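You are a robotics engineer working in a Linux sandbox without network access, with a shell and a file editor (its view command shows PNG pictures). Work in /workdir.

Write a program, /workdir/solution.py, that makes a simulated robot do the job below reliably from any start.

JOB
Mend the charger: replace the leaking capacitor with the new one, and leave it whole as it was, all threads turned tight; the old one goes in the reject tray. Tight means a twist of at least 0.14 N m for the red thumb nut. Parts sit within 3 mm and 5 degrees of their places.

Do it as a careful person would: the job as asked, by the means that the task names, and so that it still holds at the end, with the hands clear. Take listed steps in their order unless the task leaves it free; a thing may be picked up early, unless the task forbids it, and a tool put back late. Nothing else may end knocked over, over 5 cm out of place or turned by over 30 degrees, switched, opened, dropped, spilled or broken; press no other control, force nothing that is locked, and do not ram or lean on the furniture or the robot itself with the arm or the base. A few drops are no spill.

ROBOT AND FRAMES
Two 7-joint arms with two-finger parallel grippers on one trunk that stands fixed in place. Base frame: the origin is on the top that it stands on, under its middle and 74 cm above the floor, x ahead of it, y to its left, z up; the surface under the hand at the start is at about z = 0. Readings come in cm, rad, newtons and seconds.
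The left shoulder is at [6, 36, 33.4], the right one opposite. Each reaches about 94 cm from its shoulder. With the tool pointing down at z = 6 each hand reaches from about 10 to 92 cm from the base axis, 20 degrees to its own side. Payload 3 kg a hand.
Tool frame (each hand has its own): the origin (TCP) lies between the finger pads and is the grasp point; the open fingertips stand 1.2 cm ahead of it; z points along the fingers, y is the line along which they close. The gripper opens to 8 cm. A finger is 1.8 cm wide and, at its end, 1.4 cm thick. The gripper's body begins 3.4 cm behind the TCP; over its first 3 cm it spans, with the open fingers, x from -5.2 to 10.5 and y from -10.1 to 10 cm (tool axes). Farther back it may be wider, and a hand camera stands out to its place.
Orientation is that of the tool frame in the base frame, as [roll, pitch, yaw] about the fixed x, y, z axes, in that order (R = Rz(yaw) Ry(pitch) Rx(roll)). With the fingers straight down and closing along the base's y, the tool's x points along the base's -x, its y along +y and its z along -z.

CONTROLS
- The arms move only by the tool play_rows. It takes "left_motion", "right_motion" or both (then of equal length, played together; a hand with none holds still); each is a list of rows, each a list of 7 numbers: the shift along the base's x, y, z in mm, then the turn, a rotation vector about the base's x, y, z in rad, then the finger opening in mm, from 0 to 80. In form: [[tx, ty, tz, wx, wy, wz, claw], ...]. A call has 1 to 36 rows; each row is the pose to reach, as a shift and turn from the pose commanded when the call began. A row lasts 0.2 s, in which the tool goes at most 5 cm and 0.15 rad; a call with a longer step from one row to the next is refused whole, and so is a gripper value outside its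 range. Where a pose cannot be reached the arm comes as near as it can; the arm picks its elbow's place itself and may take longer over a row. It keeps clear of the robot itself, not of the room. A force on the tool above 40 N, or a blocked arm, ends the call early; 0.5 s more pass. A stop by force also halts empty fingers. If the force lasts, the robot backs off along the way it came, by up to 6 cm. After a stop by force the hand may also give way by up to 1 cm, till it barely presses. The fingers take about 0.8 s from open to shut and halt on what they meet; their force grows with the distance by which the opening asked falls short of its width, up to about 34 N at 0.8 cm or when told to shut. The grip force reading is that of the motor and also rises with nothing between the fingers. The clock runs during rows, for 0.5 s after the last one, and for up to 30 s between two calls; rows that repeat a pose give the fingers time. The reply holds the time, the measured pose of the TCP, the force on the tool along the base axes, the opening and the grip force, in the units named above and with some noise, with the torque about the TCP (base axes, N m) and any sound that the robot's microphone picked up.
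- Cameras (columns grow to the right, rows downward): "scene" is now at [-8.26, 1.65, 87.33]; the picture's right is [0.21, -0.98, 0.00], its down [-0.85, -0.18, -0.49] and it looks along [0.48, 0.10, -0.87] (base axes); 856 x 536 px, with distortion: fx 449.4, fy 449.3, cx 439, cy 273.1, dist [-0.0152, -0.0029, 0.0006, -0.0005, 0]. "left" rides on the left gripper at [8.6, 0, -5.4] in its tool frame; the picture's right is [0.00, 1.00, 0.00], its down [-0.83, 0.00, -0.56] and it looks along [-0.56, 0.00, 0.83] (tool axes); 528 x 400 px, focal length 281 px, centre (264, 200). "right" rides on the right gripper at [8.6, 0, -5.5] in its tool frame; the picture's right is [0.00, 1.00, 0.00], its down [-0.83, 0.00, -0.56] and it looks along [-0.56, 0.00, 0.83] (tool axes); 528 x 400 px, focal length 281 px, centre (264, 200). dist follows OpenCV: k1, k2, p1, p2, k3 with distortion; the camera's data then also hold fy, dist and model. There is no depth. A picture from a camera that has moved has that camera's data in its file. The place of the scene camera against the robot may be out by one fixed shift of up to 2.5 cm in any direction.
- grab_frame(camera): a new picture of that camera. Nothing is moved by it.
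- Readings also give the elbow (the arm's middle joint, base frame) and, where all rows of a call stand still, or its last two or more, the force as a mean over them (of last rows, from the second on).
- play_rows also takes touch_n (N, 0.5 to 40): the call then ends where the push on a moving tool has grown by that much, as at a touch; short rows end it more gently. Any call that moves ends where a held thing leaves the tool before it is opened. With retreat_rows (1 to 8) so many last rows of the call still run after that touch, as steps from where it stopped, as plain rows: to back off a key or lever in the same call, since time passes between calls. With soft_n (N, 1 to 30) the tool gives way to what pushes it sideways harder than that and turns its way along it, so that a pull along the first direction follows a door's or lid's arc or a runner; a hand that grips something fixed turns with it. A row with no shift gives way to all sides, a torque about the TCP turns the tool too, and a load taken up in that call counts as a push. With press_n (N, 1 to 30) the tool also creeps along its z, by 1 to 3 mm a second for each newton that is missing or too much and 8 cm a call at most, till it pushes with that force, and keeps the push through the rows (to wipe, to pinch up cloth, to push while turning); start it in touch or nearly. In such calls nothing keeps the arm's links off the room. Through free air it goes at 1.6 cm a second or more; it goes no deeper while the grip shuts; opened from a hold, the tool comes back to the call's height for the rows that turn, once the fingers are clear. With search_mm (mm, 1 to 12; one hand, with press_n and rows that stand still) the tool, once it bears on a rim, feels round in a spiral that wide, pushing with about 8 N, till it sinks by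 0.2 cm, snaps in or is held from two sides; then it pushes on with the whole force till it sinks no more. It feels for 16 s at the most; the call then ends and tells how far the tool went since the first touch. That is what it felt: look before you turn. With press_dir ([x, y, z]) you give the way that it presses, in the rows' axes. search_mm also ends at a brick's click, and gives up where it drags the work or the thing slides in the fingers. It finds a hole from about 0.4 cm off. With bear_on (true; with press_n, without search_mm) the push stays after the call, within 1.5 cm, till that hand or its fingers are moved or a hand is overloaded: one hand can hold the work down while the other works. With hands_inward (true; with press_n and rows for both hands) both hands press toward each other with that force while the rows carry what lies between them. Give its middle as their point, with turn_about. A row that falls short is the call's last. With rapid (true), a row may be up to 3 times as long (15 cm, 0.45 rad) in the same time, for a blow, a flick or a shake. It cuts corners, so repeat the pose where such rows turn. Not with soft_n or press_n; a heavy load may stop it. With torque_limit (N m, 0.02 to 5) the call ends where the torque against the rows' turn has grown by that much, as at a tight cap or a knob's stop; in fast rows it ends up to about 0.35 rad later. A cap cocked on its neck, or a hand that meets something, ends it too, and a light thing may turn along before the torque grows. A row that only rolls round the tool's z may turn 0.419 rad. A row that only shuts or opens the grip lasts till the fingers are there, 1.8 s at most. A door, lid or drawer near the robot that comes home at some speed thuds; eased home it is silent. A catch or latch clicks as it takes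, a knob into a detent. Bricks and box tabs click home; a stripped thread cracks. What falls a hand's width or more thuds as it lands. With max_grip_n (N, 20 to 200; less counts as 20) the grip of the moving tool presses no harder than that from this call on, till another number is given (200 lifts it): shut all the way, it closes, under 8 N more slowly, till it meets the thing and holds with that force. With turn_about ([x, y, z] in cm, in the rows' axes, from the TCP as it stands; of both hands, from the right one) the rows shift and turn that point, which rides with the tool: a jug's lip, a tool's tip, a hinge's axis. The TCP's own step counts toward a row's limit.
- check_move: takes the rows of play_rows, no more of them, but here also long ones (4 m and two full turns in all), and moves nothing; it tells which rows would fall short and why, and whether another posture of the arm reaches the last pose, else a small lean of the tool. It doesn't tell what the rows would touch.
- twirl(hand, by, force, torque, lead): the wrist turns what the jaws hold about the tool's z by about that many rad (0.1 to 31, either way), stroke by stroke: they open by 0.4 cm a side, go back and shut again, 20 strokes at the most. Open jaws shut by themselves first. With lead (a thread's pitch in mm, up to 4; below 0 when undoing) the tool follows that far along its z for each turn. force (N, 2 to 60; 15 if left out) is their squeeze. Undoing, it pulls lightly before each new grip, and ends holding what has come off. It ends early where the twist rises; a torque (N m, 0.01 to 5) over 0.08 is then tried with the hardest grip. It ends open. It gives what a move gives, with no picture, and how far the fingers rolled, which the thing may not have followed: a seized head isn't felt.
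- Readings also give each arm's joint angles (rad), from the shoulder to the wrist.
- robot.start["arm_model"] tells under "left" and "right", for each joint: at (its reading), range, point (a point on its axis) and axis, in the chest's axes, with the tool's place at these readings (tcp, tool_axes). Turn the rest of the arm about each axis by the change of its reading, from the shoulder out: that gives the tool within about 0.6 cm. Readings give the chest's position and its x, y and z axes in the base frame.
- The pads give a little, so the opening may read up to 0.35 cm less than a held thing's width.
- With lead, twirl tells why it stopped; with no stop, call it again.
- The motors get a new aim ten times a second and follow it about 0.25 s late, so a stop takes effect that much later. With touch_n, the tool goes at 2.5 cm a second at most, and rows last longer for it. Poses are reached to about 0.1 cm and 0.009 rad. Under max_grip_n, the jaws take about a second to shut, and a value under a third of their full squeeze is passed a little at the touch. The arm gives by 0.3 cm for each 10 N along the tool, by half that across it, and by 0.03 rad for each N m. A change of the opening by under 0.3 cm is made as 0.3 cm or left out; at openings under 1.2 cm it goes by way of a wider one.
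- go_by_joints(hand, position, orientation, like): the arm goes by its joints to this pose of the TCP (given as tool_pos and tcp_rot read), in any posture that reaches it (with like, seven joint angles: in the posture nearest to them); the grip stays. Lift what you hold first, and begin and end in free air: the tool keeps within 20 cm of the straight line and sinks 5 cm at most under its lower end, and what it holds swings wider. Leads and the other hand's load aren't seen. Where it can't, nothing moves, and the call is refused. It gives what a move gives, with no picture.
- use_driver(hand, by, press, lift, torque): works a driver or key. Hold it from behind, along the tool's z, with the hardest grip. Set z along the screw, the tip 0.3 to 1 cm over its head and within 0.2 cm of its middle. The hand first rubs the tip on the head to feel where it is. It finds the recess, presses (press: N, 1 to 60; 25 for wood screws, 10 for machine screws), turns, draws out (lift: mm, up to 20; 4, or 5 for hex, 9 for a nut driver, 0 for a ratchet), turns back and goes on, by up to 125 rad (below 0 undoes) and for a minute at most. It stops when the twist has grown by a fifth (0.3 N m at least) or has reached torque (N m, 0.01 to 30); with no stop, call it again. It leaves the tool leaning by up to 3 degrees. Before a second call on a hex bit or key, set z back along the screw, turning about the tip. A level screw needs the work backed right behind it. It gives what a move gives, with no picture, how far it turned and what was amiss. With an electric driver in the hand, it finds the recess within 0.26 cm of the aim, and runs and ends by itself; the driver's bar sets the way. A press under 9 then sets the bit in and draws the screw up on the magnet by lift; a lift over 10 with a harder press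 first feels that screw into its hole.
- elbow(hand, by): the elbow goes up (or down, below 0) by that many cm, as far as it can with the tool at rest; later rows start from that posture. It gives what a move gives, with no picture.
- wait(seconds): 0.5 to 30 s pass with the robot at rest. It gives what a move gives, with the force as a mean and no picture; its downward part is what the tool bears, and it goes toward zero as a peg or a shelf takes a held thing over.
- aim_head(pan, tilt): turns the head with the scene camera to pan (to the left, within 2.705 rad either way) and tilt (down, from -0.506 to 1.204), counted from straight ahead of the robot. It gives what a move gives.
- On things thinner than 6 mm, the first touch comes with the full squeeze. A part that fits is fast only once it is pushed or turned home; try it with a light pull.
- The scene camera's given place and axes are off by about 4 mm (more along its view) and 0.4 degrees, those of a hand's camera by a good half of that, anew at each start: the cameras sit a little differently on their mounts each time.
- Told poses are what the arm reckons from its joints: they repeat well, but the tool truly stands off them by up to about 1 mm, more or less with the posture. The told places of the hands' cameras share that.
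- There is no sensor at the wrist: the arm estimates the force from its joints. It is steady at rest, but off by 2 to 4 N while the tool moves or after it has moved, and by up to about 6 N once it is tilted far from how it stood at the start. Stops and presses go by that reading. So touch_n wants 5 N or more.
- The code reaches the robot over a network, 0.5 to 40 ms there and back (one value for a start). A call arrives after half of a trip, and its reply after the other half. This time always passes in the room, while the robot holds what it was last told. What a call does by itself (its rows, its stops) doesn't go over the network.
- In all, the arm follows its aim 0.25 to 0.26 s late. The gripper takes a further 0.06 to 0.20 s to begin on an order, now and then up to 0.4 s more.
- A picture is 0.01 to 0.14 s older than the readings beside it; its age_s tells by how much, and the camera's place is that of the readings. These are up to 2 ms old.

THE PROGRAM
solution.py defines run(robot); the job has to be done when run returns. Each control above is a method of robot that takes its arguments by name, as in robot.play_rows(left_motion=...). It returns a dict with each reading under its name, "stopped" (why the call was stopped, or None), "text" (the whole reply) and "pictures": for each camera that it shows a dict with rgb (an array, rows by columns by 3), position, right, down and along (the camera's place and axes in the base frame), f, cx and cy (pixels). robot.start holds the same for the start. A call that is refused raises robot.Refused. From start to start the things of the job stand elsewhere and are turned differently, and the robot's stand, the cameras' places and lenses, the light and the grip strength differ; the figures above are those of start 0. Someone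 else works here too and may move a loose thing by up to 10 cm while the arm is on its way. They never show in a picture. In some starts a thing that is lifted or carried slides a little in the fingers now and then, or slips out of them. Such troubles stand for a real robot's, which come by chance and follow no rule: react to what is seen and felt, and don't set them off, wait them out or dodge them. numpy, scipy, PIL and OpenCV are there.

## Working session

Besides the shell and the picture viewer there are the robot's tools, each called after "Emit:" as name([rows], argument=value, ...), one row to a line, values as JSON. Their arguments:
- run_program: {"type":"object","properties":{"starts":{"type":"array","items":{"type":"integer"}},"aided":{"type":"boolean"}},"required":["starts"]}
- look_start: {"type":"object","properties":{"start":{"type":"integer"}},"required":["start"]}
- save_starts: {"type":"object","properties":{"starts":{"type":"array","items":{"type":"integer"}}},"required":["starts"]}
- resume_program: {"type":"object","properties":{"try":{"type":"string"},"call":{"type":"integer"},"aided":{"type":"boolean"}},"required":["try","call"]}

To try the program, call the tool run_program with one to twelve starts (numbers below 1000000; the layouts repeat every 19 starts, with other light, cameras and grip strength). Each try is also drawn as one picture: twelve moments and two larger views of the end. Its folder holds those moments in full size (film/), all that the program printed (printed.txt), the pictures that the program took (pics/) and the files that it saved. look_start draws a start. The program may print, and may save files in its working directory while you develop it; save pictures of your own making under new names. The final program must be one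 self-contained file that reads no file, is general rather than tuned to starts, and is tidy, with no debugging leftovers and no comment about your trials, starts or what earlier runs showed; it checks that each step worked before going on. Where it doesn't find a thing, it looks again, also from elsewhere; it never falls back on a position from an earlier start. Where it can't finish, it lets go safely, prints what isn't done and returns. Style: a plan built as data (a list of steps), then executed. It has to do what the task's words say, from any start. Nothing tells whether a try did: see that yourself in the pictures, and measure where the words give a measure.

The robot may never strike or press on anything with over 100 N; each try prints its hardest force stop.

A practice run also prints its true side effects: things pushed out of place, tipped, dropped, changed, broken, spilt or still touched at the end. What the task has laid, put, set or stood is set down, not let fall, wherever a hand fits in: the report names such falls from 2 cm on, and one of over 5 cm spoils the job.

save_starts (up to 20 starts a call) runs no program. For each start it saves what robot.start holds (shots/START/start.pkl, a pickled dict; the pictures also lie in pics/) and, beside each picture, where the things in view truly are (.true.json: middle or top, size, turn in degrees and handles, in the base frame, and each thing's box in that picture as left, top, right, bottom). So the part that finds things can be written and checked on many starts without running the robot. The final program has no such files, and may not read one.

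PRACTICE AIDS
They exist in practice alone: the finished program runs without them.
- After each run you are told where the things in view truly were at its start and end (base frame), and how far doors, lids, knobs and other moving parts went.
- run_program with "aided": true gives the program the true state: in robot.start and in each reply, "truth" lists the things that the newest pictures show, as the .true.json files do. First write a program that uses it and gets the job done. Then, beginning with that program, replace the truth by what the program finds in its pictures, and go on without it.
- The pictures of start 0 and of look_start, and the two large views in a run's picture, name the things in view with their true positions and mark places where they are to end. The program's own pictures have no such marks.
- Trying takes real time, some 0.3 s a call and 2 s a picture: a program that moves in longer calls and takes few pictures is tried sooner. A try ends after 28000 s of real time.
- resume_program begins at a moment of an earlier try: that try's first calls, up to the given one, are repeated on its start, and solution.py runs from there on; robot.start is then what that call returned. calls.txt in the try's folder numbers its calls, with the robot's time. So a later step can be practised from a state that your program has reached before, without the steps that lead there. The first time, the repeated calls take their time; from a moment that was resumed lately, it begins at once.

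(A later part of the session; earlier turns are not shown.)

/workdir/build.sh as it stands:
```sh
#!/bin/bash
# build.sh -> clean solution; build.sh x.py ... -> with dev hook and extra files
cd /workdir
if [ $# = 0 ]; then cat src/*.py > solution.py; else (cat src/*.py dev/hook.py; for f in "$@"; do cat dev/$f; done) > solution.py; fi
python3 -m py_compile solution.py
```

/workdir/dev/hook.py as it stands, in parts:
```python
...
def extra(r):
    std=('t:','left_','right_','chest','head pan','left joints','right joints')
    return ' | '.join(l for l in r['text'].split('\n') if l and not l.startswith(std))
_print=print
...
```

```bash
cd /workdir && cat runs/028_start2/log.txt | cut -c1-420
```

```text
[249 0] STEP 11 put the board back j [ 1.   0.5  0.1 -1. ]
[252 639]    find charger [35.95 15.07  5.6 ] yaw90.1 tilt0.0 err[ 0.05  0.17 -0.  ] true -90.0/0
[255 642]    find board [39.03 33.05  1.21] yaw89.9 tilt0.0 err[ 0.13  0.05 -0.09] true -90.0/0
[256 642]    choose_grasp right True [39.03 33.05  1.8 ] yaw90 cost0.0
[259 645] *** While trying to put the board back: the board is not where it was.
[263 651]    find charger [35.94 15.07  5.6 ] yaw90.1 tilt0.0 err[ 0.04  0.17 -0.  ] true -90.0/0
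[272 659]    find board [35.76 37.15  1.2 ] yaw90.9 tilt0.0 err[ 0.06  0.05 -0.1 ] true -89.0/0
[273 659]    choose_grasp right True [35.76 37.15  1.8 ] yaw91 cost0.0
[276 662]    confirm board d[ 0.01 -0.03  0.  ] dyaw-0.0 s0.86
[279 667]    take hold[-0.04  0.    1.76] rot[ 0.3  0.  -0. ] gap2.95
[282 671]    gauge hold[-0.02 -0.08  1.72] rot[0.3 0.1 0.1] s0.71 [32.88 15.06 13.57] yaw90.1 tilt0.1 err[ 0.08  0.06 -0.03] true -90.0/0
[282 671]    confirm charger d[ 0.23 -0.07  0.  ] dyaw0.1 s0.75
[285 681]    play_rows z8.42 F [-2.4, -1.0, 2.7] gap 2.95 stopped in row 36 (right hand): TOUCH 
[285 681]    slide_home board left 0.00 F[-2.4 -1.   2.7]
[287 684] STEP 12 put the second sleeve back j [ 1.   0.4  0.1 -0.4]
[290 686]    find charger [35.99 15.09  5.6 ] yaw90.0 tilt0.0 err[ 0.09  0.19 -0.  ] true -90.0/0
[293 688]    find second sleeve [ 32.98 -17.98   1.6 ] yaw90.0 tilt0.0 err[0.08 0.12 0.  ] true -90.0/0
[294 688]    choose_grasp right True [ 32.98 -17.98   2.7 ] yaw90 cost0.0
[297 692]    confirm second sleeve d[-0.02 -0.03  0.  ] dyaw-1.0 s0.91
[300 696]    take hold[0.03 0.   2.68] rot[-0.3  0.   0. ] gap1.44
[303 702]    gauge hold[ 0.05 -0.09  2.68] rot[-0.2 -0.5 -0. ] s0.71 [32.91 20.86 13.92] yaw90.0 tilt0.6 err[0.11 0.06 0.02] true -89.0/0
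[303 702]    confirm charger d[-0.    0.05  0.  ] dyaw0.1 s0.59
[306 711]    play_rows z9.54 F [-1.6, -2.4, 2.8] gap 1.44 stopped in row 36 (right hand): TOUCH 
[306 711]    slide_home second sleeve left 0.00 F[-1.6 -2.4  2.8]
[308 714] STEP 13 put the first sleeve back j [ 1.1  0.5  0.  -0.4]
[311 716]    find charger [35.97 15.07  5.6 ] yaw90.0 tilt0.0 err[ 0.07  0.17 -0.  ] true -90.0/0
[314 718]    find first sleeve [ 27.   -14.05   1.6 ] yaw89.9 tilt0.0 err[0.1  0.05 0.  ] true -90.0/0
[315 718]    choose_grasp right True [ 27.   -14.05   2.7 ] yaw90 cost0.0
[318 721]    confirm first sleeve d[-0.02 -0.04  0.  ] dyaw-0.2 s0.99
[321 726]    take hold[0.06 0.   2.68] rot[-0.   0.3  0. ] gap1.44
[324 730]    gauge hold[ 0.04 -0.11  2.68] rot[-0.1 -0.2 -0. ] s0.69 [32.89  9.3  13.91] yaw90.2 tilt0.6 err[0.09 0.   0.01] true -89.0/0
[324 730]    confirm charger d[-0.    0.08  0.  ] dyaw0.2 s0.78
[327 740]    play_rows z9.54 F [-1.4, -2.3, 2.1] gap 1.44 stopped in row 36 (right hand): TOUCH 
[327 740]    slide_home first sleeve left -0.00 F[-1.4 -2.3  2.1]
[329 742] STEP 14 put the guard back j [ 1.1  0.3 -0.1 -0.5]
[332 744]    find charger [35.98 15.08  5.6 ] yaw90.1 tilt0.0 err[ 0.08  0.18 -0.  ] true -90.0/0
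[335 747]    find guard [27.91 33.1   0.8 ] yaw90.1 tilt0.0 err[0.01 0.1  0.  ] true -90.0/0
[336 747]    choose_grasp right True [27.91 33.1   1.65] yaw90 cost0.0
[339 751]    confirm guard d[ 0.02 -0.03  0.  ] dyaw-0.1 s0.93
[342 756]    take hold[0.01 0.   1.68] rot[ 0.1 -0.4  0. ] gap5.44
[344 758]    elbow z18.00 F [-0.9, -0.8, 0.5] gap 5.44 right hand out of reach, approached as far as the arm can: row 1 
[346 761]    gauge hold[ 0.03 -0.09  1.71] rot[0.3 0.  0.2] s0.86 [32.91 15.03 13.07] yaw90.2 tilt0.4 err[ 0.11  0.03 -0.03] true -90.0/0
[346 761]    confirm charger d[0.08 0.03 0.  ] dyaw-0.6 s0.54
[349 767]    play_rows z10.32 F [-1.5, -1.8, 3.2] gap 5.44 stopped in row 15 (right hand): TOUCH 
[349 767]    slide_home guard left 0.01 F[-1.5 -1.8  3.2]
[351 770] STEP 15 turn the second thumb nut tight j [ 0.3  0.5  0.8 -0.1]
[353 771]    elbow z13.31 F [-2.0, -1.1, 1.0] gap 6.95 right hand out of reach, approached as far as the arm can: row 1 
[355 773]    find charger [35.94 15.06  5.6 ] yaw89.7 tilt0.0 err[ 0.04  0.16 -0.  ] true -90.0/0
[358 774]    find second nut [31.12 -1.08  0.69] yaw120.0 tilt0.0 err[ 0.12  0.12 -0.01] true -172.0/0
[359 774]    choose_grasp right True [31.12 -1.08  1.45] yaw120 cost0.0
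[362 778]    confirm second nut d[-0.03  0.04  0.  ] dyaw0.6 s0.94
[367 785]    take hold[0.02 0.   1.41] rot[ 0.5 -0.   0. ] gap1.98
[370 789]    gauge hold[-0.16 -0.09  1.45] rot[ 0.4 -1.   0. ] s0.94 [32.83 21.08 12.9 ] yaw90.0 tilt1.3 err[ 0.13  0.18 -0.1 ] true 158.0/1
[370 789]    confirm charger d[ 0.03 -0.01  0.  ] dyaw-0.1 s0.86
[375 796]    play_rows z12.12 F [-1.0, -2.1, 2.0] gap 1.98 stopped in row 11 (right hand): TOUCH 
[375 796]    slide_home second nut left 0.43 F[-1.  -2.1  2. ]
[376 857]    twirl z11.94 F [-0.9, -0.4, 1.3] gap 3.2 fingers rolled: 18.326 | strokes: 7 T[0.06, -0.12, 0.13]
[377 916]    twirl z11.74 F [-1.7, -1.6, 0.5] gap 3.2 fingers rolled: 15.708 | strokes: 6 T[0.12, -0.09, 0.24]
[378 950]    twirl z11.68 F [-1.9, -0.9, 1.4] gap 3.2 fingers rolled: 4.328 | strokes: 4 | stopped: the twist at the wrist rose to the torque asked for T[0.14, -0.16, 0.13]
```

```bash
cd /workdir
cat > dev/d8.py <<'EOF'
def run(robot):
    def row(a,claw): return [0,0,0,0,0,a,claw]
    def step(a,claw,n=3):
        r=robot.play_rows(right_motion=[row(a,claw)]*n); return r
    def sweep(name,a,n,claw,stop=9):
        out=[]
        for i in range(n):
            r=step(a,claw); out.append('%.3f:%.2f'%(r['right_joint angles'][6],r['right_torque'][2]))
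            if 'heard' in r['text'] or r['stopped']: out.append(extra(r)); break
            if abs(r['right_torque'][2])>stop: break
        _print(name,' '.join(out))
    sweep('open ccw',0.03,4,32); sweep('open cw',-0.03,4,32)
    r=step(0,0,8); _print('grip',r['right_finger_gap'],r['right_finger_force'],r['right_torque'])
    sweep('undo',0.03,30,0)
    sweep('tighten',-0.03,70,0,0.9)
EOF
./build.sh d8.py
```

```text
(no output)
```

Emit:
resume_program(try="runs/028_start2", call=378)

```text
start 2: the program ran to its end; ended at 1076 s after 109 calls; force stops 0; side effects: power nut is still touched; picture: runs/029_start2/film.png
truly, at the start (base frame, cm): regulator board middle [32.8, 15.0, 7.9], turned -90.0 degrees; slotted guard middle [32.8, 15.0, 9.5], turned -90.0 degrees; new capacitor middle [25.0, -8.4, 1.5], turned 135.0 degrees; red thumb nut middle [32.8, 20.8, 10.9], turned -90.0 degrees; red thumb nut middle [32.8, 9.2, 10.9], turned -90.0 degrees; leaking capacitor middle [32.8, 15.0, 4.2], turned -90.0 degrees; reject tray top [41.8, -3.3, 0.4], turned 97.0 degrees; charger middle [36.0, 15.0, 5.6], turned -90.0 degrees; charger leaflet middle [59.4, 10.4, 13.3], turned -90.0 degrees; wiring chart middle [64.9, -48.0, 13.3], turned -90.0 degrees; reject tray middle [41.8, -3.3, 1.4], turned -83.0 degrees; red plug middle [36.3, -26.2, 0.7], turned -20.0 degrees
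truly, at the end (base frame, cm): regulator board middle [32.6, 15.0, 7.9], turned -90.0 degrees; slotted guard middle [32.6, 15.0, 9.5], turned -90.0 degrees; new capacitor middle [32.6, 15.0, 4.2], turned 90.0 degrees; red thumb nut middle [32.6, 20.7, 10.9], turned 103.0 degrees; red thumb nut middle [35.0, -13.2, 0.7], turned -172.0 degrees; leaking capacitor middle [42.6, -3.7, 1.9], turned -72.0 degrees; reject tray top [41.8, -3.3, 0.4], turned 97.0 degrees; charger middle [35.8, 14.9, 5.6], turned -90.0 degrees; capacitor holder middle [19.2, 8.4, 0.6], turned -92.0 degrees; reject tray middle [41.8, -3.3, 1.4], turned -83.0 degrees; charger leaflet middle [59.4, 10.4, 13.3], turned -90.0 degrees
open ccw -0.492:0.16 -0.520:0.13 -0.543:0.08 -0.572:0.10
open cw -0.548:0.21 -0.522:0.10 -0.494:0.05 -0.468:0.06
grip 1.98 38.2 [0.24, -0.14, 0.13]
undo -0.487:-0.06 -0.517:-0.05 -0.541:-0.07 -0.569:-0.08 -0.595:-0.05 -0.623:-0.09 -0.648:0.07 -0.675:0.02 -0.698:0.00 -0.728:0.13 -0.754:0.17 -0.782:0.20 -0.806:0.26 -0.836:0.23 -0.859:0.18 -0.885:0.19 -0.911:0.25 -0.944:0.21 -0.967:0.14 -0.995:0.15 -1.025:0.10 -1.047:0.10 -1.075:0.22 -1.101:0.21 -1.124:0.14 -1.152:0.15 -1.180:0.05 -1.213:0.11 -1.236:0.05 -1.264:0.14
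tighten -1.234:0.06 -1.211:0.14 -1.187:0.20 -1.159:0.17 -1.133:0.20 -1.105:0.27 -1.079:0.22 -1.051:0.28 -1.023:0.21 -0.997:0.26 -0.974:0.23 -0.942:0.20 -0.920:0.27 -0.888:0.25 -0.866:0.20 -0.836:0.22 -0.813:0.12 -0.782:0.25 -0.757:0.32 -0.731:0.28 -0.702:0.33 -0.672:0.34 -0.649:0.34 -0.620:0.37 -0.597:0.29 -0.571:0.37 -0.539:0.24 -0.517:0.27 -0.492:0.36 -0.463:0.22 -0.436:0.41 -0.410:0.36 -0.387:0.37 -0.356:0.26 -0.332:0.29 -0.307:0.35 -0.278:0.34 -0.257:0.38 -0.229:0.41 -0.204:0.38 -0.176:0.37 -0.150:0.35 -0.124:0.45 -0.096:0.49 -0.070:0.56 -0.038:0.59 -0.012:0.63 0.016:0.46 0.037:0.49 0.068:0.44 0.096:0.54 0.122:0.35 0.154:0.31 0.178:0.48 0.208:0.28 0.234:0.24 0.265:0.18 0.290:0.30 0.316:0.17 0.340:0.24 0.370:0.14 0.400:0.14 0.431:0.09 0.456:0.04 0.483:0.20 0.515:0.00 0.539:-0.04 0.559:0.03 0.583:0.24 0.609:0.38
```

```bash
cd /workdir && cat > dev/d8.py <<'EOF'
def run(robot):
    def row(a,claw): return [0,0,0,0,0,a,claw]
    def step(a,claw,n=4):
        r=robot.play_rows(right_motion=[row(a,claw)]*n); return r
    def nut():
        ts=robot.grab_frame(camera='right')['truth']; t=[t for t in ts if 'nut' in t['name'] and t['centre'][2]>9]
        return t[0]['yaw'] if t else None
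    def sweep(name,a,n,claw,see=True):
        out=[]
        for i in range(n):
            r=step(a,claw); out.append('%.2f:%.2f'%(r['right_joint angles'][6],r['right_torque'][2])+('/%s/%.2f'%(nut(),r['right_finger_gap']) if see else ''))
            if 'heard' in r['text'] or r['stopped']: out.append(extra(r)); break
        _print(name,' '.join(out))
    sweep('open cw',-0.06,20,32,False); sweep('open ccw',0.06,32,32,False); sweep('open cw',-0.06,12,32,False)
    r=step(0,0,8); _print('grip',r['right_finger_gap'],r['right_finger_force'],r['right_torque'],nut())
    sweep('undo',0.05,12,0)
    sweep('tighten',-0.05,36,0)
    sweep('undo',0.05,24,0)
EOF
./build.sh d8.py
```

```text
(no output)
```

Emit:
resume_program(try="runs/028_start2", call=378, aided=true)

```text
start 2: the program ran to its end; ended at 1138 s after 210 calls; force stops 0; side effects: power nut is still touched; picture: runs/030_start2/film.png
truly, at the start (base frame, cm): regulator board middle [32.8, 15.0, 7.9], turned -90.0 degrees; slotted guard middle [32.8, 15.0, 9.5], turned -90.0 degrees; new capacitor middle [25.0, -8.4, 1.5], turned 135.0 degrees; red thumb nut middle [32.8, 20.8, 10.9], turned -90.0 degrees; red thumb nut middle [32.8, 9.2, 10.9], turned -90.0 degrees; leaking capacitor middle [32.8, 15.0, 4.2], turned -90.0 degrees; reject tray top [41.8, -3.3, 0.4], turned 97.0 degrees; charger middle [36.0, 15.0, 5.6], turned -90.0 degrees; charger leaflet middle [59.4, 10.4, 13.3], turned -90.0 degrees; wiring chart middle [64.9, -48.0, 13.3], turned -90.0 degrees; reject tray middle [41.8, -3.3, 1.4], turned -83.0 degrees; red plug middle [36.3, -26.2, 0.7], turned -20.0 degrees
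truly, at the end (base frame, cm): regulator board middle [32.6, 15.0, 7.9], turned -90.0 degrees; spacer sleeve middle [32.6, 20.8, 8.5], turned -89.0 degrees; slotted guard middle [32.6, 15.0, 9.5], turned -90.0 degrees; new capacitor middle [32.6, 15.0, 4.2], turned 90.0 degrees; red thumb nut middle [32.6, 20.7, 11.0], turned 168.0 degrees; red thumb nut middle [35.0, -13.2, 0.7], turned -172.0 degrees; leaking capacitor middle [42.6, -3.7, 1.9], turned -72.0 degrees; reject tray top [41.8, -3.3, 0.4], turned 97.0 degrees; charger middle [35.8, 14.9, 5.6], turned -90.0 degrees; capacitor holder middle [19.2, 8.4, 0.6], turned -92.0 degrees; reject tray middle [41.8, -3.3, 1.4], turned -83.0 degrees; charger leaflet middle [59.4, 10.4, 13.3], turned -90.0 degrees
open cw -0.41:0.16 -0.36:0.05 -0.30:0.19 -0.26:0.05 -0.20:0.07 -0.15:0.05 -0.09:0.02 -0.04:0.11 0.01:0.06 0.07:0.15 0.12:0.07 0.17:0.05 0.23:0.06 0.28:0.00 0.33:0.16 0.39:0.13 0.44:0.10 0.50:0.11 0.55:0.20 0.60:0.18
open ccw 0.56:0.26 0.50:0.08 0.45:0.12 0.39:0.14 0.34:0.10 0.28:0.10 0.23:0.16 0.18:0.05 0.12:0.08 0.07:0.17 0.02:0.15 -0.03:0.03 -0.09:0.23 -0.14:0.08 -0.19:0.24 -0.25:0.25 -0.30:0.16 -0.35:0.06 -0.41:0.12 -0.46:0.02 -0.51:0.00 -0.56:0.10 -0.62:0.21 -0.67:0.12 -0.72:0.13 -0.78:0.04 -0.83:0.19 -0.89:0.16 -0.94:0.19 -0.99:0.09 -1.04:0.24 -1.10:0.15
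open cw -1.04:0.16 -0.99:0.20 -0.94:0.35 -0.89:0.17 -0.83:0.13 -0.78:0.03 -0.73:0.14 -0.67:0.24 -0.62:0.16 -0.56:0.17 -0.51:0.30 -0.46:0.27
grip 1.98 39.4 [0.17, -0.15, 0.26] 126.0
undo -0.49:0.12/127.0/1.98 -0.54:0.14/130.0/1.98 -0.58:0.12/133.0/1.98 -0.63:0.06/136.0/1.98 -0.68:0.10/139.0/1.98 -0.72:0.17/142.0/1.98 -0.76:0.12/144.0/1.98 -0.81:0.12/147.0/1.98 -0.85:0.14/150.0/1.98 -0.90:0.11/153.0/1.98 -0.93:0.16/156.0/1.98 -0.98:0.25/159.0/1.98
tighten -0.94:0.20/156.0/1.98 -0.90:0.15/153.0/1.98 -0.85:0.19/150.0/1.98 -0.81:0.10/148.0/1.98 -0.76:0.38/145.0/1.98 -0.72:0.25/142.0/1.98 -0.68:0.29/139.0/1.98 -0.63:0.21/137.0/1.98 -0.59:0.24/134.0/1.98 -0.55:0.28/131.0/1.98 -0.50:0.22/129.0/1.98 -0.45:0.14/126.0/1.98 -0.41:0.30/124.0/1.98 -0.37:0.41/121.0/1.98 -0.33:0.32/119.0/1.98 -0.28:0.41/116.0/1.98 -0.24:0.24/113.0/1.98 -0.19:0.28/111.0/1.98 -0.15:0.34/109.0/1.98 -0.11:0.48/106.0/1.98 -0.06:0.52/105.0/2.02 -0.02:0.45/105.0/2.02 0.02:0.34/104.0/2.05 0.07:0.44/104.0/2.09 0.11:0.21/104.0/2.09 0.16:0.39/104.0/2.09 0.20:0.20/103.0/2.09 0.24:0.32/103.0/2.09 0.29:0.18/103.0/2.09 0.34:0.15/103.0/2.09 0.39:0.03/103.0/2.05 0.43:0.21/103.0/2.05 0.47:0.18/103.0/2.02 0.52:-0.01/104.0/1.98 0.56:0.42/104.0/1.98 0.61:0.33/103.0/1.98
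undo 0.56:0.18/104.0/1.98 0.52:0.23/104.0/1.98 0.48:0.05/107.0/1.98 0.44:0.10/109.0/1.98 0.39:-0.08/112.0/1.98 0.35:-0.08/115.0/1.98 0.30:-0.13/118.0/1.98 0.26:0.09/121.0/1.98 0.21:0.03/124.0/1.98 0.17:0.00/127.0/1.98 0.13:0.05/130.0/1.98 0.08:0.16/133.0/1.98 0.04:0.08/136.0/1.98 -0.01:0.13/139.0/1.98 -0.06:0.19/142.0/1.98 -0.10:0.19/145.0/1.98 -0.14:0.20/148.0/1.98 -0.19:0.21/151.0/1.98 -0.23:0.11/154.0/1.98 -0.28:0.13/156.0/1.98 -0.32:0.18/160.0/1.98 -0.37:0.26/163.0/1.98 -0.41:0.29/165.0/1.98 -0.45:0.23/168.0/1.98
```

```bash
cd /workdir
cat > dev/d8.py <<'EOF'
def run(robot):
    def row(a,claw): return [0,0,0,0,0,a,claw]
    def step(a,claw,n=3): return robot.play_rows(right_motion=[row(a,claw)]*n)
    def nut():
        ts=robot.grab_frame(camera='right')['truth']; t=[t for t in ts if 'nut' in t['name'] and t['centre'][2]>9]
        return t[0]['yaw'] if t else None
    def w(s=2,n=3): return [robot.wait(seconds=s)['right_torque'][2] for _ in range(n)]
    _print('open',w(),w(0.5,6),w(5)); _print(robot.wait(seconds=1)['text'][-900:])
    _print('rows',[step(0,32,10)['right_torque'][2] for _ in range(5)])
    step(0,0,8); _print('grip',w(),nut())
    for i in range(7): r=step(0.1,0); _print('undo',r['right_joint angles'][6],w(),nut())
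    for i in range(11): r=step(-0.1,0); _print('tighten',r['right_joint angles'][6],w(),nut(),r['right_finger_gap'])
    step(0,32,6); _print('open',w(),nut())
EOF
./build.sh d8.py
```

```text
(no output)
```

Emit:
resume_program(try="runs/028_start2", call=378, aided=true)

```text
start 2: the program ran to its end; ended at 1172 s after 118 calls; force stops 0; side effects: none; picture: runs/031_start2/film.png
truly, at the start (base frame, cm): regulator board middle [32.8, 15.0, 7.9], turned -90.0 degrees; slotted guard middle [32.8, 15.0, 9.5], turned -90.0 degrees; new capacitor middle [25.0, -8.4, 1.5], turned 135.0 degrees; red thumb nut middle [32.8, 20.8, 10.9], turned -90.0 degrees; red thumb nut middle [32.8, 9.2, 10.9], turned -90.0 degrees; leaking capacitor middle [32.8, 15.0, 4.2], turned -90.0 degrees; reject tray top [41.8, -3.3, 0.4], turned 97.0 degrees; charger middle [36.0, 15.0, 5.6], turned -90.0 degrees; charger leaflet middle [59.4, 10.4, 13.3], turned -90.0 degrees; wiring chart middle [64.9, -48.0, 13.3], turned -90.0 degrees; reject tray middle [41.8, -3.3, 1.4], turned -83.0 degrees; red plug middle [36.3, -26.2, 0.7], turned -20.0 degrees
truly, at the end (base frame, cm): regulator board middle [32.6, 15.0, 7.9], turned -90.0 degrees; spacer sleeve middle [32.6, 20.8, 8.5], turned -89.0 degrees; slotted guard middle [32.6, 15.0, 9.5], turned -90.0 degrees; new capacitor middle [32.6, 15.0, 4.2], turned 90.0 degrees; red thumb nut middle [32.6, 20.7, 10.9], turned 105.0 degrees; red thumb nut middle [35.0, -13.2, 0.7], turned -172.0 degrees; leaking capacitor middle [42.6, -3.7, 1.9], turned -72.0 degrees; reject tray top [41.8, -3.3, 0.4], turned 97.0 degrees; charger middle [35.8, 14.9, 5.6], turned -90.0 degrees; capacitor holder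 middle [19.2, 8.4, 0.6], turned -92.0 degrees; reject tray middle [41.8, -3.3, 1.4], turned -83.0 degrees; charger leaflet middle [59.4, 10.4, 13.3], turned -90.0 degrees
open [0.13, 0.13, 0.13] [0.14, 0.14, 0.14, 0.14, 0.14, 0.13] [0.14, 0.13, 0.13]
t: 982.0
left_tool_pos: [-16.82, 63.19, 29.01]
left_tcp_rot: [-3.136, 0.002, -0.872]
left_contact_force: [-0.8, 1.4, -1.3]
left_mean force: [-0.68, 1.29, -1.3]
left_torque: [-0.04, 0.08, -0.09]
left_finger_gap: 4.57
left_finger_force: 0.1
left_joint angles: [-2.21, -0.557, -0.061, 2.728, -0.033, 0.969, 0.026]
left_elbow: [11.4, 27.89, 64.6]
right_tool_pos: [32.62, 20.78, 11.67]
right_tcp_rot: [3.133, -0.016, -1.351]
right_contact_force: [-1.7, -0.8, 1.1]
right_mean force: [-1.75, -0.79, 1.13]
right_torque: [0.14, -0.13, 0.13]
right_finger_gap: 3.2
right_finger_force: 0.0
right_joint angles: [0.785, 0.567, 0.368, 1.897, -0.293, 0.747, -0.469]
right_elbow: [20.5, -17.3, 55.9]
chest position: [0.01, -0.01, 33.4]
chest axes: [[1.0, 0.0, 0.0], [0.0, 1.0, 0.0], [0.0, 0.0, 1.0]]
head pan, tilt: [0.19, 1.126]
rows [0.14, 0.14, 0.14, 0.14, 0.14]
grip [0.22, 0.16, 0.29] 126.0
undo -0.548 [0.05, 0.1, 0.11] 130.0
undo -0.642 [0.2, 0.22, 0.21] 136.0
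undo -0.726 [0.23, 0.22, 0.21] 142.0
undo -0.82 [0.13, 0.13, 0.13] 148.0
undo -0.909 [0.14, 0.13, 0.14] 153.0
undo -0.997 [0.21, 0.21, 0.21] 159.0
undo -1.086 [0.26, 0.25, 0.25] 165.0
tighten -0.995 [0.14, 0.13, 0.14] 159.0 1.98
tighten -0.908 [0.17, 0.17, 0.17] 153.0 1.98
tighten -0.824 [0.19, 0.18, 0.17] 148.0 1.98
tighten -0.731 [0.07, 0.02, 0.09] 142.0 1.98
tighten -0.648 [0.24, 0.26, 0.26] 137.0 1.98
tighten -0.555 [0.18, 0.28, 0.2] 131.0 1.98
tighten -0.464 [0.25, 0.2, 0.18] 126.0 1.98
tighten -0.38 [0.26, 0.26, 0.2] 121.0 1.98
tighten -0.291 [0.37, 0.35, 0.3] 115.0 1.98
tighten -0.204 [0.39, 0.37, 0.36] 110.0 1.98
tighten -0.112 [0.47, 0.42, 0.34] 105.0 1.98
open [0.24, 0.22, 0.23] 105.0
```

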